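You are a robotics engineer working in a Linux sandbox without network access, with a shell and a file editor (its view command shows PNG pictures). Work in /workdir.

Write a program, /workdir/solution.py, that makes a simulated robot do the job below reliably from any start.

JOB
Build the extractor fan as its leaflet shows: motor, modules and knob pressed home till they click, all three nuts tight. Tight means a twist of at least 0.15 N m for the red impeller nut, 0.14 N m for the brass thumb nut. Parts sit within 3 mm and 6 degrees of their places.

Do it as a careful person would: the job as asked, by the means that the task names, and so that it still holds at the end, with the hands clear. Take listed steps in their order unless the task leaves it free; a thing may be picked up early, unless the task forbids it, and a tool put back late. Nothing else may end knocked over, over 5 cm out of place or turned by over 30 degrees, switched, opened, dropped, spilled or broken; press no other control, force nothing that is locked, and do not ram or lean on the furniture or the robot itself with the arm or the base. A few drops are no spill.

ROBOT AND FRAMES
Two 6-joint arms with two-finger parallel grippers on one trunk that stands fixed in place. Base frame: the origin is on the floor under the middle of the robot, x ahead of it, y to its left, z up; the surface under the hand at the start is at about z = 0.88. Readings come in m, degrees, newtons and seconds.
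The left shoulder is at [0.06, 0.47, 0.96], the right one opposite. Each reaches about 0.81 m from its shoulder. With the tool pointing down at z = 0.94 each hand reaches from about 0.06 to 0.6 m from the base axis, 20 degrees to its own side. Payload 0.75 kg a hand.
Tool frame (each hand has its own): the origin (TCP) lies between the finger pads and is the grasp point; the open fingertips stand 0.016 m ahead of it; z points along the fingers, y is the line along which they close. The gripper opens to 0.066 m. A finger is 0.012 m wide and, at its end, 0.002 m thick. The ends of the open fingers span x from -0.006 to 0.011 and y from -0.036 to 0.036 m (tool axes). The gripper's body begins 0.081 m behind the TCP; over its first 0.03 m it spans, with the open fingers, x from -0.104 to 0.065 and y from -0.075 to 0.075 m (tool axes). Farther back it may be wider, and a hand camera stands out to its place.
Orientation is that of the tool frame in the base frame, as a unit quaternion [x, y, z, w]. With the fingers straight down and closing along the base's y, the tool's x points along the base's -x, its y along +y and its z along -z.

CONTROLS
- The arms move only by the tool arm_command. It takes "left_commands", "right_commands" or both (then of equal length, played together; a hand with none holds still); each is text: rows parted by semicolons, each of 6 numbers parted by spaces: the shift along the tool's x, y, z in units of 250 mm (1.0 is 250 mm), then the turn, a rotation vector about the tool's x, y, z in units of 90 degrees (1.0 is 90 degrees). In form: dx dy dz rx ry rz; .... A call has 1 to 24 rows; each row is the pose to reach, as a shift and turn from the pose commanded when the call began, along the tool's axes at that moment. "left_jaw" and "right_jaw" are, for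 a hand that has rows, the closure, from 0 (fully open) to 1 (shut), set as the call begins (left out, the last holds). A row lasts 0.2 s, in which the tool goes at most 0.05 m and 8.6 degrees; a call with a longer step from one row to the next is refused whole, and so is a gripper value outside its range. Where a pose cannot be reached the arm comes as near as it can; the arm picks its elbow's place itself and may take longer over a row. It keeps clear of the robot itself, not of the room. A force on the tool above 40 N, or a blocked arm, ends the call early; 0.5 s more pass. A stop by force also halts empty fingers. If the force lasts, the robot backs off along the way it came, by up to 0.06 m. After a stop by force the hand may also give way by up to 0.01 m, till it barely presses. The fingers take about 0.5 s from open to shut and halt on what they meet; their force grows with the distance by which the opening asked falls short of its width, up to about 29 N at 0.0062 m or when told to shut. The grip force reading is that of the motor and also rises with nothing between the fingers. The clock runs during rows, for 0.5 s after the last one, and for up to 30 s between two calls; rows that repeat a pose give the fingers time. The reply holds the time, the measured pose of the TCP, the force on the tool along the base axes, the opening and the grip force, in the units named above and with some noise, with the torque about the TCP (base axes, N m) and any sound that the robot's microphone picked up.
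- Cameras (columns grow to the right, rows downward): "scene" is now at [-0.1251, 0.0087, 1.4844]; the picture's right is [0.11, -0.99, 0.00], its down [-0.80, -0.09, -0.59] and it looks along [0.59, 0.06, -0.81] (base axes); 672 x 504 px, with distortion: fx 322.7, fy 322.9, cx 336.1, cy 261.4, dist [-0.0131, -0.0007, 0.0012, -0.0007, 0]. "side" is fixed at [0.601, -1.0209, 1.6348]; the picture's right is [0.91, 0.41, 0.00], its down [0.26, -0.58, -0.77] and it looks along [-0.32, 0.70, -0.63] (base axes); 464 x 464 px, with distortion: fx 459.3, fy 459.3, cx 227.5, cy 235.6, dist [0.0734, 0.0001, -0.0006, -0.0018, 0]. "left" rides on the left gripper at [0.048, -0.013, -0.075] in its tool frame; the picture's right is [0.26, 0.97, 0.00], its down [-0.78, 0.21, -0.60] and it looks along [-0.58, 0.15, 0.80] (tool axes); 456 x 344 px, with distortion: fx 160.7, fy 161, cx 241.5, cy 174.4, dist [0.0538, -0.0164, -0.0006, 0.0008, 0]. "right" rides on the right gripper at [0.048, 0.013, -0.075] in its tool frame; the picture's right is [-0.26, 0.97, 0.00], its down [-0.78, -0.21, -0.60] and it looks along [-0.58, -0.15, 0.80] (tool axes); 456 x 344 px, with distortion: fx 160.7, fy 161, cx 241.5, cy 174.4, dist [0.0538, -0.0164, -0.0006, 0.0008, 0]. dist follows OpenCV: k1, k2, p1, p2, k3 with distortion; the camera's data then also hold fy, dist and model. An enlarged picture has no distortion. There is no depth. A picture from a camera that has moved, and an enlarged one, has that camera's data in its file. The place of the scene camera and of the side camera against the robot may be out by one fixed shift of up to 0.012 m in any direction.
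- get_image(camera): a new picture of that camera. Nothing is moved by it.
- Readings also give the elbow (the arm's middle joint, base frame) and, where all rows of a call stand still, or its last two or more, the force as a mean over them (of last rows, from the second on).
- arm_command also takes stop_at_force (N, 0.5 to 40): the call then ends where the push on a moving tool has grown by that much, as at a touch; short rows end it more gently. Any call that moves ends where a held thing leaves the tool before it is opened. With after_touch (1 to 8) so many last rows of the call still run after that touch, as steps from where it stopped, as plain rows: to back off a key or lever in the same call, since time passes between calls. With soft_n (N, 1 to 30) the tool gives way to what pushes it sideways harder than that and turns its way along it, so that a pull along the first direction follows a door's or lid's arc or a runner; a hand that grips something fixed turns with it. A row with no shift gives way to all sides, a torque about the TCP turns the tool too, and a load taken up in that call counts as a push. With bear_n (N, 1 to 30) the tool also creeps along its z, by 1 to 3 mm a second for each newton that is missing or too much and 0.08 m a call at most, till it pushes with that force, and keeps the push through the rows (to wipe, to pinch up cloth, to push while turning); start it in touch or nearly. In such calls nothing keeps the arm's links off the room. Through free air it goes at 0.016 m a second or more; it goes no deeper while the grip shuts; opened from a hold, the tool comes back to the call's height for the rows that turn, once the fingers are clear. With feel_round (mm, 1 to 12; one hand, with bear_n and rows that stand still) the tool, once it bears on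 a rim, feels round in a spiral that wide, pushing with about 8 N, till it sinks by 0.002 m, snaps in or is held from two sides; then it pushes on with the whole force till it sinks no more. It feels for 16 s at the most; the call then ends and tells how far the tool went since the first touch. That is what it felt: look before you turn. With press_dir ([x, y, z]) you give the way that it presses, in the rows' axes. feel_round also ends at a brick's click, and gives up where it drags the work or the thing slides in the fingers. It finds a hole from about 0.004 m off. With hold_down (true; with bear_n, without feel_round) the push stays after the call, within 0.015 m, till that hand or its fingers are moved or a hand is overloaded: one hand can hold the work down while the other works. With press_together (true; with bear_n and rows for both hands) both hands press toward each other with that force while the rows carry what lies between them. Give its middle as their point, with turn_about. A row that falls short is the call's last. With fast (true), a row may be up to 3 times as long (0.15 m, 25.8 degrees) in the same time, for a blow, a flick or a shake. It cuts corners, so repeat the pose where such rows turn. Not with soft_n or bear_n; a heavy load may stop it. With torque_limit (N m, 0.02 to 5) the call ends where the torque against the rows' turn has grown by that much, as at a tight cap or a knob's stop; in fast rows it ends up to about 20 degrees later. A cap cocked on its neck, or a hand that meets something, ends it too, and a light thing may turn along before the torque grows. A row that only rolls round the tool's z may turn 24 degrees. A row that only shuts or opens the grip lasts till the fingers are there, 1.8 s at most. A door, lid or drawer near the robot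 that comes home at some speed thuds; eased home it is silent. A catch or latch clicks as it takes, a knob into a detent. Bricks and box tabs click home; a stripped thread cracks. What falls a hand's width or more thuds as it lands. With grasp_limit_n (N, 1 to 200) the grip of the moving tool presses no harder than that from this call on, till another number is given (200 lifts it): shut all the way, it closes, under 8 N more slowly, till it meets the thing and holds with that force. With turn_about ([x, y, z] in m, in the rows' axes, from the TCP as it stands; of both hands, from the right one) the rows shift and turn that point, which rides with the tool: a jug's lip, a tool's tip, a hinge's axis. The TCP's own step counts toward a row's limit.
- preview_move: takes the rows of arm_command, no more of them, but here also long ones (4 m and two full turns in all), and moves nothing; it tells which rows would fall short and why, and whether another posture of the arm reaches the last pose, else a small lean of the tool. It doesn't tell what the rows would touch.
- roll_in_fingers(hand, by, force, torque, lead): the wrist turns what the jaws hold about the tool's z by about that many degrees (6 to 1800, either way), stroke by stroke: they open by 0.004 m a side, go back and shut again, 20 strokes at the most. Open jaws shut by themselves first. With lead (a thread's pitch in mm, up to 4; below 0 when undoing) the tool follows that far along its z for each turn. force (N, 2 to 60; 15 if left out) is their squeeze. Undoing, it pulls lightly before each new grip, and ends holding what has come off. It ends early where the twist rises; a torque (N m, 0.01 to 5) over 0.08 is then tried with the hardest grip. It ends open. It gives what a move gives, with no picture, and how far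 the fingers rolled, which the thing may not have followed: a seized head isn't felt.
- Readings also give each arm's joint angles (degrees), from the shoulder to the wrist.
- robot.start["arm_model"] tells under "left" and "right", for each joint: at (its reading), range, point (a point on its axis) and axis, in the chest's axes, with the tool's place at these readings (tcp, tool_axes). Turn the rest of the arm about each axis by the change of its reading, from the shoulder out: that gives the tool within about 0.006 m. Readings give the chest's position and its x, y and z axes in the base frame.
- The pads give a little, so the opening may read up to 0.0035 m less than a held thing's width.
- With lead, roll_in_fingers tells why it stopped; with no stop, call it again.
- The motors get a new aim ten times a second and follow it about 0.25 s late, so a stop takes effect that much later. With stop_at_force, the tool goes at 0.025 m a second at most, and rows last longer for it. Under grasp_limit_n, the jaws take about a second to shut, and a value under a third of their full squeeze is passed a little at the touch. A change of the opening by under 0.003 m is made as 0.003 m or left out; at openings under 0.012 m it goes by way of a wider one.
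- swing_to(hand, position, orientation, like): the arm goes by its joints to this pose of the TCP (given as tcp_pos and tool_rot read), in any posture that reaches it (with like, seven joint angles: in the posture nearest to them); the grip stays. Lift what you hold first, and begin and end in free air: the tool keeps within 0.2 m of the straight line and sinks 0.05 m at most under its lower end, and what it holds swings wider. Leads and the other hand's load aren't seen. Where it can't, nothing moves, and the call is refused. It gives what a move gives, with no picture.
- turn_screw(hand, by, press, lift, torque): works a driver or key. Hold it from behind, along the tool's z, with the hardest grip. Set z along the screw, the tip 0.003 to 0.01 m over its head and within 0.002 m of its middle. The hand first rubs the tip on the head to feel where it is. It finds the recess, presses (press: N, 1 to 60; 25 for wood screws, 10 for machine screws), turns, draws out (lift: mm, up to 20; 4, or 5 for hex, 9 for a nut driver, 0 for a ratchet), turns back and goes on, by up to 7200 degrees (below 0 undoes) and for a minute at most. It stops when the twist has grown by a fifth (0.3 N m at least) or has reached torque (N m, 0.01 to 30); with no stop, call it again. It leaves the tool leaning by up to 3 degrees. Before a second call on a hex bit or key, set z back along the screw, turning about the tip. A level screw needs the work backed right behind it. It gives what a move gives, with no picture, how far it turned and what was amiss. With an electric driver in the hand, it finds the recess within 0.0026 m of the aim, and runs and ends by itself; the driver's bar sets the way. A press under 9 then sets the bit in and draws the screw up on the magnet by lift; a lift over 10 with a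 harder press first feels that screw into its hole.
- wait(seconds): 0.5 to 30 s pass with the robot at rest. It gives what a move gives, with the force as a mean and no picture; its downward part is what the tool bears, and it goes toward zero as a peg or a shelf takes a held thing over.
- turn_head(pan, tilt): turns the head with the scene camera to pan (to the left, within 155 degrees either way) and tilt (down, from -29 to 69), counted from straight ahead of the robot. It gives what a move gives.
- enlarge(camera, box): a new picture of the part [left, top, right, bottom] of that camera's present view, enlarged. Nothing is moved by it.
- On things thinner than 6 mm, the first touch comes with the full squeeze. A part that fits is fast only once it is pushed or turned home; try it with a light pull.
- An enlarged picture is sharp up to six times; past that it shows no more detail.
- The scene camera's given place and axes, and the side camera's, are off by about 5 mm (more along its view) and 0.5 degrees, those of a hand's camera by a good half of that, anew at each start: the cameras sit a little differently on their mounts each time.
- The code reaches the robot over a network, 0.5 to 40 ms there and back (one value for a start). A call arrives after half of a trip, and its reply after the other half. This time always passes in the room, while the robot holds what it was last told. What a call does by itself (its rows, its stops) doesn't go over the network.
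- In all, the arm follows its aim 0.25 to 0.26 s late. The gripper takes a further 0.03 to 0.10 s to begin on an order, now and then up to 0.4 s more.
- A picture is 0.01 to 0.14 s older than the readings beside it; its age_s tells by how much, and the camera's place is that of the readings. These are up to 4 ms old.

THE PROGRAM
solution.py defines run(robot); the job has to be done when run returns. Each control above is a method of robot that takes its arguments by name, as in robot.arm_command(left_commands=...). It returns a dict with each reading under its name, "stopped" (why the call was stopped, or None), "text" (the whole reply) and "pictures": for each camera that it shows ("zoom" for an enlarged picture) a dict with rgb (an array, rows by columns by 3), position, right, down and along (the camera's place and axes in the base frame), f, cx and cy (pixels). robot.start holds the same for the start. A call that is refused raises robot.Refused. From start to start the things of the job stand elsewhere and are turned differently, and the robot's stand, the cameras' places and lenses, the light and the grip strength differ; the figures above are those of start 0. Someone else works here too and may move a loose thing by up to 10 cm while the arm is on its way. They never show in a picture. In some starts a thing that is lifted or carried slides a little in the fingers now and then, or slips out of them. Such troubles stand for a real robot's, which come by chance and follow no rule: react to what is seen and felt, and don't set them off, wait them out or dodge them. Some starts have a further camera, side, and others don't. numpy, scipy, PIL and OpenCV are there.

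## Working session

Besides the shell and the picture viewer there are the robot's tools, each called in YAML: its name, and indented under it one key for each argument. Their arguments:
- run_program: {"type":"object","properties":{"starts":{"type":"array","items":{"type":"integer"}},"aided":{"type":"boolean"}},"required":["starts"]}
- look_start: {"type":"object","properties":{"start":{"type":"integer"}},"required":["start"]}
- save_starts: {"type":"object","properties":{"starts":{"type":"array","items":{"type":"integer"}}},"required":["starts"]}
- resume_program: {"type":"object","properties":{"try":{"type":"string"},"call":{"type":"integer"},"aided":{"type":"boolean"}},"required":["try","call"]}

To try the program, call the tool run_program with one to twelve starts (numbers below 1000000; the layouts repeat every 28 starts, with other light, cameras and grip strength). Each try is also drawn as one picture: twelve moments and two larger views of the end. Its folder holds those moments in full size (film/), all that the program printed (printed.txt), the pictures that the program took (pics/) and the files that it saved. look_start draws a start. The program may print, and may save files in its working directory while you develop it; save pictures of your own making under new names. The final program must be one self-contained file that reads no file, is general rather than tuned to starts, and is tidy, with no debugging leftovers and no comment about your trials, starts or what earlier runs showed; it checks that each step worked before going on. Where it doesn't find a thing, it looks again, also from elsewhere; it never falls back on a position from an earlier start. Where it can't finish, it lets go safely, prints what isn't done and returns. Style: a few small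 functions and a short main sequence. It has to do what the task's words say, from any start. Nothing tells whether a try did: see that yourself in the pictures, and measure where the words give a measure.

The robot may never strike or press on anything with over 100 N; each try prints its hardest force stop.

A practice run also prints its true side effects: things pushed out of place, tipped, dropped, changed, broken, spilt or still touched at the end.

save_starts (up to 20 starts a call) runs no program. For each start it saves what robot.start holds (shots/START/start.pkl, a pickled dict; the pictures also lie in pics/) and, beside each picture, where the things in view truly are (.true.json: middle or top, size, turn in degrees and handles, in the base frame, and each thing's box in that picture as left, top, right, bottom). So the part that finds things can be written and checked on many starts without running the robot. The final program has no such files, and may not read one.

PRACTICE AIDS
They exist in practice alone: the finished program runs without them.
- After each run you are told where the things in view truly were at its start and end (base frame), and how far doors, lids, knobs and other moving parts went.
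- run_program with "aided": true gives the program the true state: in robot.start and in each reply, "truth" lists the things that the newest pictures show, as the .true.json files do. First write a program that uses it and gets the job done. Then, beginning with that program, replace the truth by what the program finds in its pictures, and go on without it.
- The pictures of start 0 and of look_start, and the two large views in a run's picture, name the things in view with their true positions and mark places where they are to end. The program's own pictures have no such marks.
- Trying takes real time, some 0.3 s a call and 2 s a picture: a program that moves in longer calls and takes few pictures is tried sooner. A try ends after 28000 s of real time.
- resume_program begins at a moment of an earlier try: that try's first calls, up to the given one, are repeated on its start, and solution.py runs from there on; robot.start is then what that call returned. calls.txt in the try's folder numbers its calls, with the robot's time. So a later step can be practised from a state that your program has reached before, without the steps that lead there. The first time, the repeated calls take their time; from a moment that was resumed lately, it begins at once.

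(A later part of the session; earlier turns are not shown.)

```bash
cd /workdir && cat src/a_geom.py src/b_shape.py src/c_parts.py
```

```text
from contextlib import suppress
from copy import copy
from functools import cache
from itertools import compress

import cv2
import numpy as np
from scipy import ndimage
from scipy.spatial.transform import Rotation

MM = 0.001
X, Y, Z = np.eye(3)
inv = np.linalg.inv
norm = np.linalg.norm


# ---------------------------------------------------------------- poses

def pose(turn=None, at=(0, 0, 0)):
    T = np.eye(4)
    T[:3, :3] = np.eye(3) if turn is None else turn
    T[:3, 3] = at
    return T


def shift(by):
    return pose(at=by)


def rot(vector):
    """Rotation matrix of a rotation vector in degrees."""
    return cv2.Rodrigues(np.radians(np.asarray(vector, float)))[0]


def rotvec(turn):
    return Rotation.from_matrix(turn[:3, :3]).as_rotvec(degrees=True)


def turn_about(point, vector):
    turn = rot(vector)
    return pose(turn, point - turn @ point)


def apply(T, points):
    return points @ T[:3, :3].T + T[:3, 3]


def unit(v):
    return v / (norm(v, axis=-1, keepdims=True) + 1e-12)


def heading(v):
    return np.degrees(np.arctan2(v[1], v[0]))


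def toward(degrees):
    return np.array([np.cos(np.radians(degrees)), np.sin(np.radians(degrees)), 0.0])


def wrap(degrees, period=360):
    return (degrees + period / 2) % period - period / 2


def angle(a, b):
    return np.degrees(np.arctan2(norm(np.cross(a, b)), a @ b))


def swing(a, b):
    """The smallest rotation vector that takes direction a to direction b."""
    return unit(np.cross(a, b)) * angle(a, b)


def between(A, B, share):
    turn = rot(rotvec(B[:3, :3] @ A[:3, :3].T) * share) @ A[:3, :3]
    return pose(turn, A[:3, 3] + (B[:3, 3] - A[:3, 3]) * share)


# ---------------------------------------------------------------- shapes

class Shape:
    """A part in its own frame: solid pieces, and points along the edges that show in pictures.

    It is described in millimetres and kept in metres."""

    FACES = ((0, 1, 2, 3), (4, 5, 6, 7), (0, 1, 5, 4), (1, 2, 6, 5), (2, 3, 7, 6), (3, 0, 4, 7))

    def __init__(self, spacing=2.0):
        self.spacing = spacing
        self.edges = np.zeros((0, 9))  # point, direction along the edge, direction away from the solid
        self.rods = []
        self.tubes = np.zeros((0, 6))
        self.blocks = np.zeros((0, 6, 4))
        self.corners = np.zeros((0, 3))
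        self.hulls = []

    def _mark(self, points, along, away):
        rows = np.hstack(np.broadcast_arrays(points * MM, unit(along), unit(away)))
        self.edges = np.vstack([self.edges, rows])

    def line(self, a, b, away):
        a, b = np.asarray(a, float), np.asarray(b, float)
        n = max(int(norm(b - a) / self.spacing), 1)
        self._mark(a + np.outer((np.arange(n) + 0.5) / n, b - a), b - a, np.asarray(away, float))
        return self

    def circle(self, r, z, at=(0, 0), side=1):
        turns = np.linspace(0, 360, max(int(6.3 * r / self.spacing), 16), endpoint=False)
        out = np.array([toward(a) for a in turns])
        self._mark(out * r + [*at, z], np.cross(Z, out), out * side)
        return self

    def rectangle(self, a, b, z, at=(0, 0), side=1):
        c = np.array([[a, b, 0], [-a, b, 0], [-a, -b, 0], [a, -b, 0]], float)
        for p, q in zip(c, np.roll(c, -1, 0)):
            self.line(p + [*at, z], q + [*at, z], (p + q) * side)
        return self

    def tube(self, r, z0, z1, at=(0, 0), hole=0, rims=(0, 1), sides=True):
        self.tubes = np.vstack([self.tubes, np.array([*at, z0, z1, r, hole]) * MM])
        ring = np.array([toward(a) for a in range(0, 360, 20)]) * r + [*at, 0]
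        self.corners = np.vstack([self.corners, (ring + z0 * Z) * MM, (ring + z1 * Z) * MM])
        if sides:
            self.rods.append(np.array([*at, z0, z1, r]) * MM)
        for z in np.array([z0, z1])[list(rims)]:
            self.circle(r, z, at)
            if hole:
                self.circle(hole, z, at, -1)
        return self

    def block(self, corners, edges=()):
        """A convex piece between two quadrangles; edges are pairs of its corners."""
        c = np.asarray(corners, float)
        planes = []
        for i, j, k, _ in self.FACES:
            n = unit(np.cross(c[j] - c[i], c[k] - c[i]))
            n = n if n @ (c[i] - c.mean(0)) > 0 else -n
            planes.append([*n, (c @ n).max() * MM])
        self.blocks = np.concatenate([self.blocks, [planes]])
        self.corners = np.vstack([self.corners, c * MM])
        self.hulls.append(c * MM)
        for i, j in edges:
            away, along = (c[i] + c[j]) / 2 - c.mean(0), unit(c[j] - c[i])
            self.line(c[i], c[j], away - along * (away @ along))
        return self

    def slab(self, a, b, z0, z1, at=(0, 0)):
        signs = ((1, 1), (-1, 1), (-1, -1), (1, -1))
        return self.block([[at[0] + i * a, at[1] + j * b, z] for z in (z0, z1) for i, j in signs])

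    def box(self, a, b, z0, z1, at=(0, 0), wall=0, inner_foot=True):
        if wall:
            for s in (-1, 1):
                self.slab(wall / 2, b, z0, z1, (at[0] + s * (a - wall / 2), at[1]))
                self.slab(a, wall / 2, z0, z1, (at[0], at[1] + s * (b - wall / 2)))
            for z in (z1, z0)[:1 + inner_foot]:
                self.rectangle(a - wall, b - wall, z, at, -1)
        else:
            self.slab(a, b, z0, z1, at)
        self.rectangle(a, b, z0, at).rectangle(a, b, z1, at)
        for i in (-1, 1):
            for j in (-1, 1):
                x, y = at[0] + i * a, at[1] + j * b
                self.line((x, y, z0), (x, y, z1), (i, j, 0))
        return self

    def bevelled(self, a, b, height, bevel):
        """A box that stands on the origin, with its edges bevelled."""
        for k, normal in enumerate((X, Y, Z)):
            half = np.array([a, b, height / 2]) - bevel * (1 - normal)
            self.slab(*half[:2], height / 2 - half[2], height / 2 + half[2])
            u, v = np.delete(np.diag(half), k, 0)
            for side in (normal, -normal):
                face = side * half + height / 2 * Z + [u + v, v - u, -u - v, u - v]
                for p, q in zip(face, np.roll(face, -1, 0)):
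                    self.line(p, q, side + unit(p + q - 2 * face.mean(0)) / 2)
        return self

    def skin(self, spacing):
        """Points all over the surface, that many millimetres apart."""
        def steps(length):
            return np.linspace(0, 1, int(length / MM / spacing) + 2)

        patches = []
        for a, b, c, d in (hull[list(face)] for hull in self.hulls for face in self.FACES):
            u, v = steps(max(norm(b - a), norm(c - d)))[:, None, None], steps(max(norm(d - a), norm(c - b)))[:, None]
            patches.append(((a + u * (b - a)) * (1 - v) + (d + u * (c - d)) * v).reshape(-1, 3))
        for x, y, z0, z1, r, hole in self.tubes:
            rings = [(r, z0 + (z1 - z0) * t) for t in steps(z1 - z0)]
            rings += [(hole + (r - hole) * t, z) for t in steps(r - hole) for z in (z0, z1)]
            for radius, z in rings:
                t = 2 * np.pi * steps(2 * np.pi * radius)
                patches.append(np.column_stack([x + radius * np.cos(t), y + radius * np.sin(t), z + 0 * t]))
        points = np.vstack(patches)
        return points[np.unique(np.round(points / (0.5 * spacing * MM)), axis=0, return_index=True)[1]]

    def edges_from(self, eye):
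        """The fixed edges and the outlines of the round pieces, as seen from eye."""
        rows = [self.edges]
        for x, y, z0, z1, r in self.rods:
            d = eye - [x, y, eye[2]]
            if norm(d) > 1.5 * r:
                n = max(int((z1 - z0) / MM / self.spacing), 2)
                heights = z0 + (np.arange(n) + 0.5) / n * (z1 - z0)
                for s in (-1, 1):
                    out = toward(heading(d) + s * np.degrees(np.arccos(r / norm(d))))
                    points = out * r + [x, y, 0] + np.outer(heights, Z)
                    rows.append(np.hstack(np.broadcast_arrays(points, Z, out)))
        return np.vstack(rows)

    def cuts(self, a, b, grow=-0.05 * MM):
        """Which of the segments from a to b pass through the shape, grown by that much."""
        d = b - a + 1e-9
        hit = np.zeros(len(d), bool)
        if len(self.blocks):
            normals, offsets = self.blocks[..., :3].reshape(-1, 3), self.blocks[..., 3].ravel()
            rate = (d @ normals.T).reshape(len(d), -1, 6)
            t = (offsets + grow - a @ normals.T).reshape(len(d), -1, 6) / rate
            enter = np.where(rate < 0, t, 0).max(2).clip(min=0)
            leave = np.where(rate > 0, t, 1).min(2).clip(max=1)
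            hit |= (enter < leave).any(1)
        if len(self.tubes):
            x, y, z0, z1, r, hole = self.tubes.T
            ta, tb = (z0 - grow - a[:, 2:]) / d[:, 2:], (z1 + grow - a[:, 2:]) / d[:, 2:]
            enter, leave = np.minimum(ta, tb).clip(min=0), np.maximum(ta, tb).clip(max=1)
            px, py, dx, dy = a[:, :1] - x, a[:, 1:2] - y, d[:, :1], d[:, 1:2]
            nearest = np.clip(-(px * dx + py * dy) / (dx * dx + dy * dy), enter, leave)
            near, first, last = (np.hypot(px + t * dx, py + t * dy) for t in (nearest, enter, leave))
            hit |= ((enter < leave) & (near < r + grow) & (np.maximum(first, last) > hole - grow)).any(1)
        return hit


# ---------------------------------------------------------------- the fan's parts and the gripper

SEAT, STUDS = (-27, 0), ((75, 50), (-75, -50))
GREEN_SOCKET, BLUE_SOCKET, ROUND_SOCKET = (47, 40), (60, -2), (58, -43)
FLOOR, WALL = 4, 26
WIDEST = 0.066
DOWN = np.diag([-1.0, 1, -1])
FINGERTIP, TIP_EDGES = 15.9, (-1.8, 8.55)
PAD_MIDDLE = 3.4


def housing_shape():
    s = Shape(2.5).slab(87, 62, 0, FLOOR).box(90, 65, 0, WALL, wall=3, inner_foot=False).rectangle(87, 62, FLOOR, side=-1)
    for at in (GREEN_SOCKET, BLUE_SOCKET):
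        s.box(17.5, 12.5, FLOOR, 11, at, wall=3)
    s.tube(26.5, FLOOR, 11, SEAT, hole=22.5).tube(13.2, FLOOR, 11, ROUND_SOCKET, hole=10.6)
    for at in STUDS:
        s.tube(5, FLOOR, 33, at).tube(2.8, 33, 91, at, rims=(1,))
    return s


def impeller_shape():
    s = Shape().tube(15.7, 0, 28, hole=4.2, rims=(1,))
    blade = np.array([[x, y, 8.3 + 0.4 * y] for x, y in ((13, -4.9), (41.2, -14.7), (41.2, 14.4), (13, 4.8))])
    for k in range(7):
        corners = blade @ rot(Z * k * 360 / 7).T
        s.block(np.vstack([corners - 1.2 * Z, corners]), [(4, 5), (5, 6), (6, 7)])
    return s


def motor_shape():
    s = Shape(1.5).tube(22, 0.4, 21.9).tube(21, 21.9, 23, rims=(1,), sides=False).tube(3.5, 23, 61.5)
    return s.circle(22.1, 7.8).circle(22.1, 16.7).circle(17.85, 23).circle(19.05, 23)


def cover_shape(s, z):
    """Adds the cover to a shape, with its rim at that height."""
    s.box(90, 65, z, z + 53).tube(19, z + 53, z + 67, SEAT, rims=(1,))
    for k, r in enumerate((44.4, 37.6, 34.2, 30.6, 26.8, 23.3)):
        s.circle(r, z + 53, SEAT, (-1) ** (k + 1))
    for at in STUDS:
        s.circle(3.5, z + 53, at, -1)
    return s.circle(4.1, z + 53, BLUE_SOCKET, -1)


def brass_nut_shape():
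    return Shape(1).tube(11, 0.5, 12.2, hole=3.3, rims=(0,)).tube(10.3, 12.2, 13, hole=3.3, rims=(1,), sides=False)


def cap_shape(r, height):
    return Shape(1).tube(r, 0, height - 1.5, rims=(0,)).tube(0.93 * r, height - 1.5, height, rims=(1,), sides=False)


def capacitor_shape():
    s = Shape(1.5).tube(8.9, 0, 1, rims=(0,), sides=False).tube(10, 1, 41)
    return s.tube(8.9, 41, 42, rims=(1,), sides=False).circle(7.1, 42.1)


def end_mark(z, inner, outer):
    """Points on a spot in the middle of an end face, points round that spot, and the way that they face.

    A spot on the underside is a hole."""
    ring = np.array([toward(a) for a in range(0, 360, 30)])
    return [((np.vstack([ring * inner, ring * inner / 2]) + z * Z) * MM, (ring * outer + z * Z) * MM, Z if z else -Z)]


def label_marks():
    band = np.array([[x, 0, z] for x in range(-10, 11) for z in (34, 35, 36, 37)]) * MM
    return [(band + 9 * MM * side, band + 9 * MM * (side - Z), side) for side in (Y, -Y)]


def finger_sections(gap, side):
    """The corners of a finger's cross-sections, from its tip to the gripper's body."""
    sections = ((FINGERTIP, *TIP_EDGES, 0, 0.62), (-34.6, -19.6, 18.9, 5, 22.2), (-50, -24, 30, 6, 29), (-81, -24, 31, 8, 30))
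    return np.array([[[x, side * (gap / MM / 2 + u), z] for x, u in ((a, near), (b, near), (b, far), (a, far))]
                     for z, a, b, near, far in sections])


def finger_shape(gap, pieces=(0, 1, 2)):
    s = Shape(1.5)
    for side in (-1, 1):
        sections = finger_sections(gap, side)
        for k in pieces:
            s.block(np.vstack(sections[k:k + 2]), [(0, 1), (0, 4), (2, 6)] if k == 0 else [])
    return s


def tip_on(point, turn):
    """The pose of the tool, turned so, that has the lower corner of the fingertips on a point."""
    return pose(turn, point - min((turn @ [x, 0, FINGERTIP] * MM for x in TIP_EDGES), key=lambda tip: tip[2]))


@cache
def gripper_points(gap):
    """Points on the fingers' front halves, and on the rest of the hand with its cameras."""
    body = finger_shape(gap, (1,)).slab(33, 75, -112, -81).slab(38, 23, -130, -84, (-70, 0))
    body.slab(17, 28, -98, -73, (50, 0)).slab(36, 36, -235, -215)
    return finger_shape(gap, (0,)).skin(4), body.skin(9)


# Colours against the board's, in logarithms: red over green, blue over green, brightness. Each with its spread.
COLOURS = {
    "white": ((-0.145, 0.25, 0.05), (0.04, 0.05, 0.3)), "grey": ((-0.145, 0.27, -0.57), (0.05, 0.07, 0.22)),
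    "steel": ((-0.11, 0.23, -0.85), (0.07, 0.1, 0.27)), "black": ((-0.15, 0.29, -1.3), (0.07, 0.1, 0.32)),
    "red": ((0.9, 0.22, -0.25), (0.3, 0.2, 0.5)), "green": ((-0.62, -0.19, -0.4), (0.2, 0.15, 0.5)),
    "yellow": ((0, -0.68, 0), (0.07, 0.24, 0.45)), "blue": ((-0.55, 0.72, -0.4), (0.15, 0.2, 0.5)),
    "brass": ((0.13, -0.57, -0.45), (0.12, 0.24, 0.6))}


class Part:
    """A part of the fan: its shape, its place in the housing, how it is gripped, and where it is.

    It looks the same after each of so many folds of a turn. Its marks tell one end from the other.
    To press it home, the fingers straddle whatever stands out of its top."""

    def __init__(self, name, colour, shape, grips, home=(0, 0, 0), depth=0, fixing=None, folds=24, top=0, straddle=0, marks=()):
        self.name, self.colour, self.shape, self.grips, self.marks = name, COLOURS[colour], shape, grips, marks
        self.home, self.depth = shift(np.array(home) * MM), depth * MM
        self.fixing, self.top, self.straddle = fixing, top * MM, straddle * MM
        self.round, self.spins = folds > 2, np.array([pose(rot(Z * k * 360 / folds)) for k in range(folds)])
        self.skin, self.coarse = shape.skin(1.8), shape.skin(8)
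        self.middle = (shape.corners.min(0) + shape.corners.max(0)) / 2
        self.radius = norm(shape.corners - self.middle, axis=1).max()
        self.flip = turn_about(self.middle, 180 * X)
        self.T, self.votes, self.mounted, self.done = None, 0, False, False

    @property
    def centre(self):
        return apply(self.T, self.middle)

    @property
    def corners(self):
        return apply(self.T, self.shape.corners)

    def behind(self, way):
        """The point just behind its top, if it is to go that way."""
        rear = ((self.centre - self.corners) @ unit(way)).max()
        return np.array([*self.centre[:2], self.corners[:, 2].max()]) - unit(way) * (rear + 4 * MM)

    def stances(self):
        """The ways in which it may be turned: upright, and if it is small, propped on an edge or lying."""
        spins = range(0, 51, 13) if self.name == "impeller" else [0] if self.round else range(0, 360 // len(self.spins), 10)
        if self.radius < 0.02:
            tilts = ((32, 360, 36), (62, 360, 45), (90, 180, 20))
        elif self.radius < 0.03:
            tilts = ((35, 360, 45), (68, 360, 24), (90, 180, 15))
        else:
            tilts = ((20, 360, 60), (90, 360, 15), (112, 360, 24)) * (self.fixing == "click")
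        return [rot(Z * spin) for spin in spins] + [rot(Z * a) @ rot(X * tilt) @ rot(Z * spin) for tilt, end, step in tilts
                                                    for a in range(0, end, step) for spin in (0, 90)[:2 - self.round]]

    def resting(self, turn, point):
        """The pose in which the part, turned so, rests on the level of a point with its middle above it."""
        corners = (self.shape.corners - self.middle) @ turn.T
        return pose(turn, point - turn @ self.middle - Z * corners[:, 2].min())

    def unspun(self, T):
        """The same pose, with a round part turned about its axis so that its y is level."""
        up = T[2, :3]
        return T @ pose(rot(Z * heading(up))) if self.round and up[2] < 0.995 else T

    def aligned(self, T, like):
        """The same pose, with the part turned about its axis to be most like another pose."""
        if self.round:
            return pose(rot(swing(like[:3, 2], T[:3, 2])) @ like[:3, :3], T[:3, 3])
        return max(T @ self.spins, key=lambda spun: spun[:3, 0] @ like[:3, 0])

    def sits_in(self, housing, T):
        """Whether that pose is the part's place in the housing; a nut may still be up on its thread."""
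        off = inv(housing.T @ self.home) @ self.aligned(T, housing.T @ self.home)
        return norm(off[:2, 3]) < 4 * MM and norm(rotvec(off)) < 9 and off[2, 3] < 3.5 * MM + self.depth * (self.fixing == "thread")


class Grip:
    """A pose of the tool in a part's frame: the pads lie on a point, and the tool leans from the part's axis."""

    DEPTH = 11

    def __init__(self, point, direction, width, lean, pad=PAD_MIDDLE, roll=0):
        self.point, self.width, self.lean = np.array(point) * MM, width * MM, abs(roll) or lean
        self.opening, self.ajar = self.width + 16 * MM, self.width + 7 * MM
        turn = rot(Z * direction) @ rot(X * roll) @ rot(Y * lean) @ DOWN
        self.T = pose(turn, self.point - turn @ [pad, 0, self.DEPTH + 2 * bool(roll)] * MM)

    def at(self, T):
        """This grip as it really came out."""
        grip = copy(self)
        grip.T = T
        return grip


SLIGHT, STEEP, FROM_BEHIND = (0, 12, 24, 34), (40, 46, 54), (70, 90, 110, 128)


def leaning(point, direction, width, leans=SLIGHT):
    return [Grip(point, direction, width, lean) for lean in sorted({*leans, *(-lean for lean in leans)})]


def side_grips(widths, high, middle, low, length=None):
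    """Grips for a part that may stand, lie or be upside down; widths go round it in quarter turns."""
    grips, long = [], high - middle > 5
    for k, width in enumerate(widths):
        grips += leaning((0, 0, high), 90 * k, width, SLIGHT + STEEP)
        grips += leaning((0, 0, middle), 90 * k, width, (SLIGHT + STEEP) * long + FROM_BEHIND)
        grips += leaning((0, 0, low), 90 * k, width, (78, 90, 102) * long + (134, 146, 161, 174))
        grips += leaning((0, 0, high), 90 * k, width, (78, 90, 102) * long)
        if length:
            leans = (0, 12, -12, 25, -25, 40, -40) if len(widths) > 1 else (0,)
            grips += [Grip((0, 0, length / 2), 90 * k, length, lean, pad, roll)
                      for lean in leans for roll in (90, -90) for pad in ((-1, 8) if long else (PAD_MIDDLE,))]
    return grips


def nut_grips(width, height):
    """The first one has the nut on the tool's axis, for turning it."""
    others = [grip for grip in side_grips([width], 0.63 * height, 0.5 * height, 0.4 * height, height) if grip.lean]
    return [Grip((0, 0, 0.63 * height), 0, width, 0, pad=0), *others]


def hub_grips(z):
    return [grip for direction in range(0, 360, 20) for grip in leaning((*SEAT, z + 60), direction, 38)]


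def open_housing():
    walls = [((x, y, 20), 0) for x in (-45, 0, 45) for y in (-63.5, 63.5)]
    walls += [((x, y, 20), 90) for x in (-88.5, 88.5) for y in (-25, 0, 25)]
    grips = [grip for point, a in walls for flip in (0, 180) for grip in leaning(point, a + flip, 3)]
    return Part("housing", "white", housing_shape(), grips, folds=1)


def closed_housing():
    return Part("housing", "white", cover_shape(housing_shape(), WALL), hub_grips(WALL), folds=1)


def fan_parts():
    """The parts, in the order in which they go on."""
    ring = Shape(3).tube(52, 0, 47.6, hole=48.7)
    humidity = Shape(1.5).bevelled(14, 9, 43, 0.7)
    timer = Shape(1.5).bevelled(14, 9, 58.3, 0.7).tube(3, 58.3, 85)
    return [
        Part("duct ring", "grey", ring, leaning((0, 50.4, 37), 0, 3.3), (*SEAT, FLOOR), 13),
        Part("motor", "steel", motor_shape(), side_grips([44], 15, 12, 9), (*SEAT, FLOOR), 7, "click", top=23, straddle=22),
        Part("impeller", "black", impeller_shape(), leaning((0, 0, 22), 0, 31.5), (*SEAT, 28), 38),
        Part("red nut", "red", cap_shape(12.05, 14.8), nut_grips(24, 14.8), (*SEAT, 56), 9, "thread", marks=end_mark(0, 2.4, 8)),
        Part("humidity module", "green", humidity, side_grips([18, 28], 33, 23, 10, 43), (*GREEN_SOCKET, FLOOR), 7, "click", 2, 43,
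             marks=label_marks()),
        Part("capacitor", "yellow", capacitor_shape(), side_grips([20], 33, 23, 10, 42), (*ROUND_SOCKET, FLOOR), 7, "click", top=42,
             marks=end_mark(42, 5, 8)),
        Part("timer module", "blue", timer, side_grips([18, 28], 48, 34, 12), (*BLUE_SOCKET, FLOOR), 7, "click", 2, 58, 10),
        Part("cover", "white", cover_shape(Shape(3), 0), hub_grips(0), (0, 0, WALL), 16, folds=1),
        *(Part("brass nut", "brass", brass_nut_shape(), nut_grips(22, 13), (*at, 79), 12, "thread") for at in STUDS),
        Part("knob", "blue", cap_shape(9.05, 14), side_grips([18], 8.8, 7, 5.5, 14), (*BLUE_SOCKET, 80), 9, "click", top=14,
             marks=end_mark(0, 2, 6))]
```

```bash
cd /workdir && cat src/d_view.py src/e_kin.py src/f_arm.py
```

```text
# ---------------------------------------------------------------- pictures and fitting

class View:
    """A picture, the pose of its camera, and the (shape, pose) pairs that may hide things in it."""

    def __init__(self, picture, camera=None, screens=()):
        axes = np.column_stack([picture["right"], picture["down"], picture["along"]])
        self.given = pose(Rotation.from_matrix(axes).as_matrix(), picture["position"])
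        self.camera = self.given if camera is None else camera
        self.screens = list(screens)
        self.f = np.array([picture["f"], picture.get("fy", picture["f"])])
        self.centre = np.array([picture["cx"], picture["cy"]]) - 0.25
        self.dist = np.asarray(picture.get("dist", np.zeros(5)), float)
        self.rgb = cv2.GaussianBlur(picture["rgb"].astype(np.float32), (0, 0), 0.7)
        self.size = np.array(self.rgb.shape[1::-1])
        self.dx = cv2.Scharr(self.rgb, -1, 1, 0) / 32
        self.dy = cv2.Scharr(self.rgb, -1, 0, 1) / 32
        self.grain = max(float(np.median(norm(self.dx, axis=2))), 0.5)
        self.tint = None
        self._fields = {}

    @property
    def eye(self):
        return self.camera[:3, 3]

    def project(self, points):
        q = (points - self.eye) @ self.camera[:3, :3]
        xy = q[..., :2] / np.maximum(q[..., 2:], 0.005)
        if self.dist.any():
            k1, k2, p1, p2, _ = self.dist
            x, y = xy[..., 0], xy[..., 1]
            r2 = np.minimum(x * x + y * y, 4.0)
            xy = xy * (1 + k1 * r2 + k2 * r2 * r2)[..., None] + np.stack(
                [2 * p1 * x * y + p2 * (r2 + 2 * x * x), p1 * (r2 + 2 * y * y) + 2 * p2 * x * y], -1)
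        return xy * self.f + self.centre

    def rays(self, pixels):
        matrix = np.array([[self.f[0], 0, self.centre[0]], [0, self.f[1], self.centre[1]], [0, 0, 1]])
        xy = cv2.undistortPoints(np.reshape(pixels, (-1, 1, 2)).astype(float), matrix, self.dist)[:, 0]
        return np.column_stack([xy, np.ones(len(xy))]) @ self.camera[:3, :3].T

    def ground(self, pixels, z):
        """Where the rays through these pixels meet the level plane at height z."""
        d = self.rays(pixels)
        return self.eye + d * (z - self.eye[2]) / np.minimum(d[:, 2:], -1e-3)

    def scale(self, point):
        """Pixels a metre at that point."""
        return self.f[0] / max((point - self.eye) @ self.camera[:3, 2], 0.02)

    def shows(self, points, others=(), grow=-0.05 * MM):
        uv = self.project(points)
        seen = ((uv > 3) & (uv < self.size - 4)).all(1)
        seen &= (points - self.eye) @ self.camera[:3, 2] > 0.01
        for shape, T, by in [(s, T, 1.5 * MM) for s, T in self.screens] + [(s, T, grow) for s, T in others]:
            if seen.any():
                back = inv(T)
                seen[seen] = ~shape.cuts(apply(back, points[seen]), apply(back, self.eye), by)
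        return seen

    def outline(self, shape, T, others=()):
        """The visible edge points of a shape and their directions, in the shape's frame."""
        rows = shape.edges_from(apply(inv(T), self.eye))
        rows = rows[self.shows(apply(T, rows[:, :3] + 0.15 * MM * rows[:, 6:]), [(shape, T), *others])]
        return rows[:, :3], rows[:, 3:6]

    def trace(self, points, along, T):
        """Pixels and normals of edge points."""
        uv = self.project(apply(T, points))
        tangent = unit(self.project(apply(T, points + 0.1 * MM * along)) - uv)
        return uv, tangent[:, ::-1] * [-1, 1]

    def tones(self, points):
        """The colours at some points, in logarithms: red over green, blue over green, brightness."""
        logs = np.log(sample(self.rgb, self.project(points)) + 8)
        return np.stack([logs[..., 0] - logs[..., 1], logs[..., 2] - logs[..., 1], logs.max(-1)], -1)

    def likeness(self, points, colour):
        """From 0 to 1, how well the colour at each point goes with that one."""
        return np.exp(-0.5 * (((self.tones(points) - self.tint - colour[0]) / colour[1]) ** 2).sum(-1))

    def field(self, blur):
        """The direction of the edges at each pixel, as cosine and sine of the doubled angle."""
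        if blur not in self._fields:
            xx, yy, xy = ((a * b).sum(2) for a, b in ((self.dx, self.dx), (self.dy, self.dy), (self.dx, self.dy)))
            power = xx + yy
            level = power + cv2.GaussianBlur(power, (0, 0), 2.0) + (2.5 * self.grain) ** 2
            field = 1.5 * np.dstack([xx - yy, 2 * xy]) / level[..., None]
            self._fields[blur] = cv2.GaussianBlur(field, (0, 0), blur) * np.sqrt(1 + blur * blur / 2)
        return self._fields[blur]

    def agreement(self, uv, normals, blur):
        """How well the picture's edges at these pixels run the way that the normals say."""
        field = sample(self.field(blur), uv)
        nx, ny = normals[..., 0], normals[..., 1]
        return field[..., 0] * (nx * nx - ny * ny) + field[..., 1] * 2 * nx * ny

    def nearest_edges(self, uv, normals, reach):
        """For each edge point, the distance along its normal to an edge in the picture, and a weight."""
        steps = np.arange(-np.ceil(reach) - 1, np.ceil(reach) + 1.1, 0.5)
        line = uv[:, None] + steps[:, None] * normals[:, None]
        side = normals[:, None, ::-1] * [-1, 1]
        dx, dy = (sum(sample(g, line + k * side) for k in (-1.2, 0, 1.2)) / 3 for g in (self.dx, self.dy))
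        nx, ny = normals[:, None, :1], normals[:, None, 1:]
        across, along = norm(dx * nx + dy * ny, axis=2), norm(dx * ny - dy * nx, axis=2)
        left, mid, right = across[:, :-2], across[:, 1:-1], across[:, 2:]
        strength = mid ** 2 / (mid ** 2 + (2.5 * self.grain) ** 2 + (0.3 * across.max(1, keepdims=True)) ** 2)
        strength *= (mid > left) & (mid >= right) & (along[:, 1:-1] < 0.6 * mid)
        best = (strength * np.exp(-(steps[1:-1] / reach) ** 2)).argmax(1)
        a, b, c, weight = (v[np.arange(len(uv)), best] for v in (left, mid, right, strength))
        return steps[1:-1][best] + np.clip(0.25 * (a - c) / np.minimum(a - 2 * b + c, -1e-6), -0.5, 0.5), weight


def sample(image, uv):
    flat = uv.reshape(-1, 2).astype(np.float32)
    grid = np.resize(flat, (len(flat) // 512 + 1, 512, 2))
    values = cv2.remap(image, grid, None, cv2.INTER_LINEAR).reshape(len(grid) * 512, -1)
    return values[:len(flat)].reshape(*uv.shape[:-1], -1)


def leeway(turn, move, axes=None):
    """The spread of a pose: degrees about and millimetres along three axes."""
    axes = np.eye(3) if axes is None else axes[:3, :3]
    spread = np.zeros((6, 6))
    spread[:3, :3], spread[3:, 3:] = axes * turn, axes * move * MM
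    return spread


def nudged(T, pivot, twist):
    return shift(twist[3:]) @ turn_about(pivot, twist[:3]) @ T


class Search:
    """Coarse matching: the outline moves over the picture as far as the spread of its pose allows."""

    def __init__(self, view, shape, T, spread, pivot, others=()):
        points, along = view.outline(shape, T, others)
        pick = np.linspace(0, len(points) - 1, min(len(points), 240)).astype(int)
        points, along = points[pick], along[pick]
        self.view = view
        self.uv, self.normals = view.trace(points, along, T)
        _, sizes, self.basis = np.linalg.svd(spread / np.repeat([[1], [MM]], 3, 0), full_matrices=False)
        self.basis = self.basis[sizes > 1e-6]
        moved = [view.project(apply(nudged(T, pivot, 0.1 * spread @ z), points)) for z in self.basis]
        self.flow = ((np.array(moved) - self.uv) * 10).astype(np.float32)

    def scores(self, z, blur):
        uv = self.uv.astype(np.float32) + np.tensordot(z.astype(np.float32), self.flow, 1)
        return self.view.agreement(uv, self.normals, blur).mean(-1) - 0.004 * (z * z).sum(-1)

    def shifts(self, keep):
        """The best shifts of the whole outline, and the width of the grid that they lie on."""
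        common = self.flow.mean(1)
        cover = common.T @ common + 0.25 * np.eye(2)
        step = max(round(np.sqrt(cover.diagonal().max()) / 5), 1)
        du, dv = (np.arange(-n, n + 1) * step for n in np.ceil(3 * np.sqrt(cover.diagonal()) / step))
        z = np.stack(np.meshgrid(du, dv), -1) @ inv(cover) @ common.T
        score = self.scores(z, 0.6 * step + 0.4)
        peaks = score == ndimage.maximum_filter(score, 3)
        return z[peaks][np.argsort(-score[peaks])[:keep]], step

    def candidates(self, keep):
        if len(self.uv) < 8:
            return []
        z, step = self.shifts(8)
        across = (self.flow * self.normals).sum(2) / np.sqrt(len(self.uv))
        ways, sizes, _ = np.linalg.svd(across, full_matrices=False)
        random = np.random.default_rng(0)
        for jitter in np.geomspace(2 * step + 2, 1.0, 6):
            steps = random.normal(size=(900, len(sizes))) * np.minimum(jitter / 2 / (sizes + 1e-6), 0.8)
            z = np.vstack([z, z[np.arange(900) % len(z)] + steps * random.random((900, 1)) * 1.6 @ ways.T])
            z = z[np.argsort(-self.scores(z, round(0.3 * jitter + 0.6, 1)))[:150]]
            apart = norm((z[:, None] - z) @ ways * sizes, axis=2) > max(0.4 * jitter, 1.2)
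            z = z[(apart | np.triu(np.ones_like(apart))).all(1)][:16]
        return z[:keep] @ self.basis


class Fit:
    """The pose near T at which a shape's edges match those of the views best."""

    def __init__(self, views, shape, T, spread, pivot=None, others=(), start=None, reach=3.0):
        pivot = apply(T, shape.corners.mean(0)) if pivot is None else pivot
        z = np.zeros(spread.shape[1]) if start is None else start.copy()
        self.score, self.count, self.information = 0.0, 0, np.eye(len(z))
        finest = max(view.f[0] for view in views)
        for r in (reach, 0.7 * reach, 0.4 * reach + 1, 0.2 * reach + 1.4, 0.1 * reach + 1.2):
            self.T = nudged(T, pivot, spread @ z)
            terms = [self._terms(view, shape, spread, pivot + (spread @ z)[3:], others, max(r * view.f[0] / finest, 1.5))
                     for view in views]
            J, gap, weight = (np.concatenate(t) for t in zip(*terms))
            if len(gap) < 8:
                return
            step = np.zeros(len(z))
            for width in (r, r / 2, r / 3):
                w = weight / (1 + ((gap - J @ step) / width) ** 2) ** 2 / max(r / 2, 1) ** 2
                self.information = J.T @ (J * w[:, None]) + np.eye(len(z))
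                step = np.linalg.solve(self.information, J.T @ (w * gap) - z)
            z += step
        self.T, self.z, self.count = nudged(T, pivot, spread @ z), z, len(gap)
        self.score = float((weight * np.exp(-((gap - J @ step) / 1.2) ** 2)).mean())

    def _terms(self, view, shape, spread, pivot, others, reach):
        points, along = view.outline(shape, self.T, others)
        if not len(points):
            return np.zeros((0, spread.shape[1])), np.zeros(0), np.zeros(0)
        uv, normals = view.trace(points, along, self.T)
        world = apply(self.T, points)
        slope = np.stack([((view.project(world + 1e-5 * e) - uv) * normals).sum(1) * 1e5 for e in (X, Y, Z)], 1)
        J = np.hstack([np.radians(np.cross(world - pivot, slope)), slope]) @ spread
        return (J, *view.nearest_edges(uv, normals, reach))


def register(views, shape, T, spread, pivot=None, others=(), keep=2):
    """Like Fit, but from farther off. The first view is searched, and any closer ones refine what it gives."""
    pivot = apply(T, shape.corners.mean(0)) if pivot is None else pivot
    starts = [*Search(views[0], shape, T, spread, pivot, others).candidates(keep)] or [None]
    best = max((Fit(views[:1], shape, T, spread, pivot, others, z) for z in starts), key=lambda fit: fit.score)
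    return Fit(views, shape, T, spread, pivot, others, best.z, 8) if views[1:] and best.count else best


# ---------------------------------------------------------------- arm kinematics

TOOL_AXES = np.array([[0.0, 0, 1], [0, 1, 0], [-1, 0, 0]])


class Chain:
    """The six joints of an arm: waist, shoulder, elbow, forearm roll, wrist pitch and wrist roll."""

    LOW = np.array([-170, -80, 32, -120, 14, -168])
    HIGH = np.array([170, 62, 160, 120, 122, 168])

    def __init__(self, model, chest):
        points = np.array(model["point"]) + chest
        self.shoulder = points[1]
        self.upper = norm(points[3] - points[1])
        self.fore = norm(points[5] - points[3])
        self.hand = norm(np.array(model["tcp"]) + chest - points[5])
        self.crook = 90 - np.degrees(np.arcsin((points[3] - points[1])[2] / self.upper)) - model["at"][1]

    def frames(self, q):
        """A point on each joint's axis, the axes, and the pose of the tool."""
        links = (0 * X, self.upper * rot(self.crook * Y) @ Z, self.fore * X, 0 * X, self.hand * X, 0 * X)
        turn, at, points, axes = np.eye(3), self.shoulder, [], []
        for axis, value, link in zip((Z, Y, Y, X, Y, X), q - [0, 0, 90, 0, 0, 0], links):
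            points.append(at)
            axes.append(turn @ axis)
            turn = turn @ rot(axis * value)
            at = at + turn @ link
        return np.array(points), np.array(axes), pose(turn @ TOOL_AXES, at)

    def tool(self, q):
        return self.frames(q)[2]

    def jacobian(self, q, point=None):
        """Degrees of turn and metres of travel at the point, for a degree of each joint."""
        points, axes, T = self.frames(q)
        point = T[:3, 3] if point is None else point
        return np.hstack([axes, np.radians(np.cross(axes, point - points))]).T

    def joints(self, T):
        """The joint angles for one pose or a stack of poses; out of reach, the arm is stretched."""
        w = T[..., :3, 3] - self.hand * T[..., :3, 2] - self.shoulder
        waist, span = np.arctan2(w[..., 1], w[..., 0]), norm(w, axis=-1)
        rise = np.arcsin(w[..., 2] / span)
        a, b = self.upper, self.fore
        upper = rise + np.arccos(np.clip((a * a + span ** 2 - b * b) / (2 * a * span), -1, 1))
        fore = rise - np.arccos(np.clip((b * b + span ** 2 - a * a) / (2 * b * span), -1, 1))
        c, s, cf, sf = np.cos(waist), np.sin(waist), np.cos(fore), np.sin(fore)
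        back = np.stack([c * cf, s * cf, sf, -s, c, 0 * c, -c * sf, -s * sf, cf], -1).reshape(*c.shape, 3, 3)
        m = back @ T[..., :3, :3] @ TOOL_AXES.T
        q = np.degrees(np.stack([
            waist, np.pi / 2 - upper, upper - fore, np.arctan2(m[..., 1, 0], -m[..., 2, 0]),
            np.arccos(m[..., 0, 0].clip(-1, 1)), np.arctan2(m[..., 0, 1], m[..., 0, 2])], -1))
        return q + np.array([0, -1, 1, 0, 0, 0]) * self.crook

    def margin(self, T):
        """Degrees by which the joints stay inside their useful range."""
        q = self.joints(T)
        return np.minimum(q - self.LOW, self.HIGH - q).min(-1)

    def reaching(self, T):
        """The pose, leaned towards the shoulder as far as it takes to get there."""
        axis = toward(heading(T[:3, 3] - self.shoulder) - 90)
        poses = np.array([turn_about(T[:3, 3], axis * lean) @ T for lean in range(0, 50, 2)])
        q = self.joints(poses)
        return poses[np.argmax((q[:, 2] > self.LOW[2] - 4) & (q[:, 4] < self.HIGH[4]))]


# ---------------------------------------------------------------- the arms

class Arm:
    """One arm. Its poses are true ones: the motors' readings with the joints' offsets added."""

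    SOFTNESS = np.array([0.28, 0.38, 0.25, 0.7, 0.65, 2.0])  # degrees for each N m

    def __init__(self, rig, side):
        self.rig, self.side = rig, side
        self.chain = Chain(rig.reply["arm_model"][side], np.array(rig.reply["chest position"]))
        self.given_mount = inv(self.read) @ View(rig.reply["pictures"][side]).given
        self.mount = self.given_mount
        self.offsets, self.calibrated = np.zeros(6), False
        self.trim = np.zeros(6)
        self.aim, self.trust = self.read, 1
        self.held, self.grip, self.taken_from = None, None, None

    def reading(self, name):
        return np.array(self.rig.reply[f"{self.side}_{name}"])

    @property
    def read(self):
        return pose(Rotation.from_quat(self.reading("tool_rot")).as_matrix(), self.reading("tcp_pos"))

    @property
    def q(self):
        return self.chain.joints(self.read) + self.offsets

    @property
    def T(self):
        return self.chain.tool(self.q)

    @property
    def load(self):
        """The pose of the held part in the tool's frame."""
        return inv(self.grip.T)

    @property
    def gap(self):
        return float(self.reading("finger_gap"))

    def track_aim(self, known):
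        """The commanded pose is not reported, but shows in the motors' torque."""
        points, axes, _ = self.chain.frames(self.q)
        torque = np.r_[(axes[:3] * np.cross(points[4] - points[:3], self.reading("wrist_force"))).sum(1),
                       axes[3:] @ self.reading("moment")]
        self.trust = min(self.trust + 1, 8) if known else 1
        self.aim = between(self.aim, self.chain.tool(self.q - self.offsets - self.SOFTNESS * torque), 1 / self.trust)

    def command(self, aims, gap=None, **options):
        """Sends one call whose rows are these commanded poses; tells whether it ran to its end."""
        steps = [inv(self.aim) @ T for T in aims]
        rows = [" ".join(f"{v:.5f}" for v in [*(D[:3, 3] / 0.25), *(rotvec(D) / 90)]) for D in steps]
        options[f"{self.side}_commands"] = ";".join(rows)
        if gap is not None:
            options[f"{self.side}_jaw"] = float(np.clip(1 - gap / WIDEST, 0, 1))
        reply = self.rig.call("arm_command", **options)
        ended = not reply["stopped"] and "out of reach" not in reply["text"]
        self.aim = aims[-1]
        self.track_aim(ended and not options.keys() & {"bear_n", "soft_n"})
        return ended

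    def stay(self, rows, gap=None, **options):
        return self.command([self.aim] * rows, gap, **options)

    def slack(self):
        """Degrees by which the aim of a joint must lead it, either way, to overcome its friction."""
        load = norm(self.chain.frames(self.q)[0][4, :2] - self.chain.shoulder[:2])
        return np.array([[-0.07, -0.3 - 2.2 * load, -0.3, -0.06, -0.2, -0.05], [0.07, 0.35 + load, 0.25, 0.06, 0.2, 0.05]])

    def follow(self, path, pace=1.0, rest=1, learn=0.0, **options):
        """Goes through a list of joint angles; with learn, that share of the error is made up for from then on."""
        if path[-1][4] < 6:
            raise Trouble(f"the {self.side} wrist can't bend that way")
        at, slack = self.q, self.slack()
        aims = [self.chain.joints(self.aim) + self.offsets]
        lead = np.clip(aims[0] - at - self.trim, *slack * 0.6)
        for q in path:
            moving = abs(q - at) > 0.08
            lead = np.where(moving, np.where(q > at, slack[1], slack[0]), lead)
            at = np.where(moving, q, at)
            aims.append(q + lead + self.trim)
        rows = [self.chain.tool(q - self.offsets) for q in self.paced(aims, pace)]
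        rows += rows[-1:] * rest
        for chunk in np.array_split(rows, (len(rows) - 1) // 24 + 1):
            if not self.command(chunk, **options):
                return False
        self.trim = self.trim + learn * np.clip(path[-1] - self.q, -1, 1)
        return True

    def paced(self, aims, pace):
        """Evenly spaced rows along a path of joint aims."""
        fine = np.vstack([np.linspace(a, b, int(abs(b - a).max() / 2) + 2)[1:] for a, b in zip(aims, aims[1:])])
        fine = np.vstack([aims[0], fine])
        poses = [self.chain.tool(q) for q in fine]
        steps = [max(norm(B[:3, 3] - A[:3, 3]) / 0.038, norm(rotvec(inv(A) @ B)) / 7.2) for A, B in zip(poses, poses[1:])]
        clock = np.r_[0, np.cumsum(steps)] / pace
        times = np.linspace(0, clock[-1], int(clock[-1]) + 2)[1:]
        return list(np.column_stack([np.interp(times, clock, column) for column in fine.T]))

    def straight(self, T):
        """Joint angles along the straight way to a pose."""
        start = self.T
        n = int(max(norm(T[:3, 3] - start[:3, 3]) / (6 * MM), norm(rotvec(inv(start) @ T)) / 4)) + 1
        return [self.chain.joints(between(start, T, (k + 1) / n)) for k in range(n)]

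    def line(self, T, pace=0.35, **options):
        return self.follow(self.straight(T), pace, **options)

    def bear(self, force):
        """Leans straight down with about that force; the shoulder is left ready to follow what gives way."""
        points, axes, T = self.chain.frames(self.q)
        lead = self.SOFTNESS * (axes * np.cross(T[:3, 3] - points, -force * Z)).sum(1)
        lead[1] += self.slack()[1, 1]
        goal = self.chain.tool(self.q + lead - self.offsets)
        self.command([between(self.aim, goal, share) for share in (*np.linspace(0, 1, 3 + int(force / 8))[1:], 1)])

    def glide(self, point, by):
        """Takes the load off and moves a point sideways, while friction holds the shoulder and so the height."""
        weights = np.array([0.1, 0.1, 1, 1 / MM, 1 / MM, 1 / MM])
        jacobian = self.chain.jacobian(self.q, point) * [1, 0, 1, 1, 1, 1] * weights[:, None]
        step = np.linalg.solve(jacobian.T @ jacobian + 0.05 * np.eye(6), jacobian.T @ (np.r_[0, 0, 0, by] * weights))
        step += self.slack()[1] * np.clip(step / 0.3, -1, 1)
        start = self.q - self.offsets + [0, 0.15, 0, 0, 0, 0]
        aims = [self.chain.tool(start + step * share) for share in (0, 0, 0.25, 0.5, 0.75, 1)]
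        self.command([between(self.aim, aims[0], 0.5), *aims])

    def miss(self, T, point, height=0.5):
        """Millimetres by which a point of the tool's frame is off its place in a pose; the turn counts a little."""
        off = (apply(self.T, point) - apply(T, point)) / MM
        return norm([*off[:2], height * off[2], 0.5 * norm(rotvec(inv(self.T) @ T))])

    def settle(self, T, back, within, point=FINGERTIP * MM * Z, height=0.5, tries=4):
        """Comes to a pose, and anew from a step back, till it is met well enough. Tells whether the way was free."""
        for k in range(tries):
            if k:
                self.line(shift(back) @ T, rest=0)
            self.line(T, 0.15, learn=0.5)
            miss = self.miss(T, point, height)
            if miss < within or (k and miss > 10):
                break
        return miss < 10

    def view(self, points=None):
        """A picture of the hand's camera; with points, an enlarged one that takes them in."""
        picture = self.rig.picture(self.side, self.blank(), points)
        view = View(picture, screens=[(finger_shape(self.gap), np.eye(4))])
        view.q, view.tint = self.chain.joints(view.given @ inv(self.given_mount)), self.blank().tint
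        return self.placed(view)

    def placed(self, view):
        view.tool = self.chain.tool(view.q + self.offsets)
        view.camera = view.tool @ self.mount
        view.screens = [(view.screens[0][0], view.tool)]
        return view

    def blank(self):
        """The camera where it is now, for telling where things would show."""
        view = self.rig.lenses[self.side]
        view.camera = self.T @ self.mount
        return view
```

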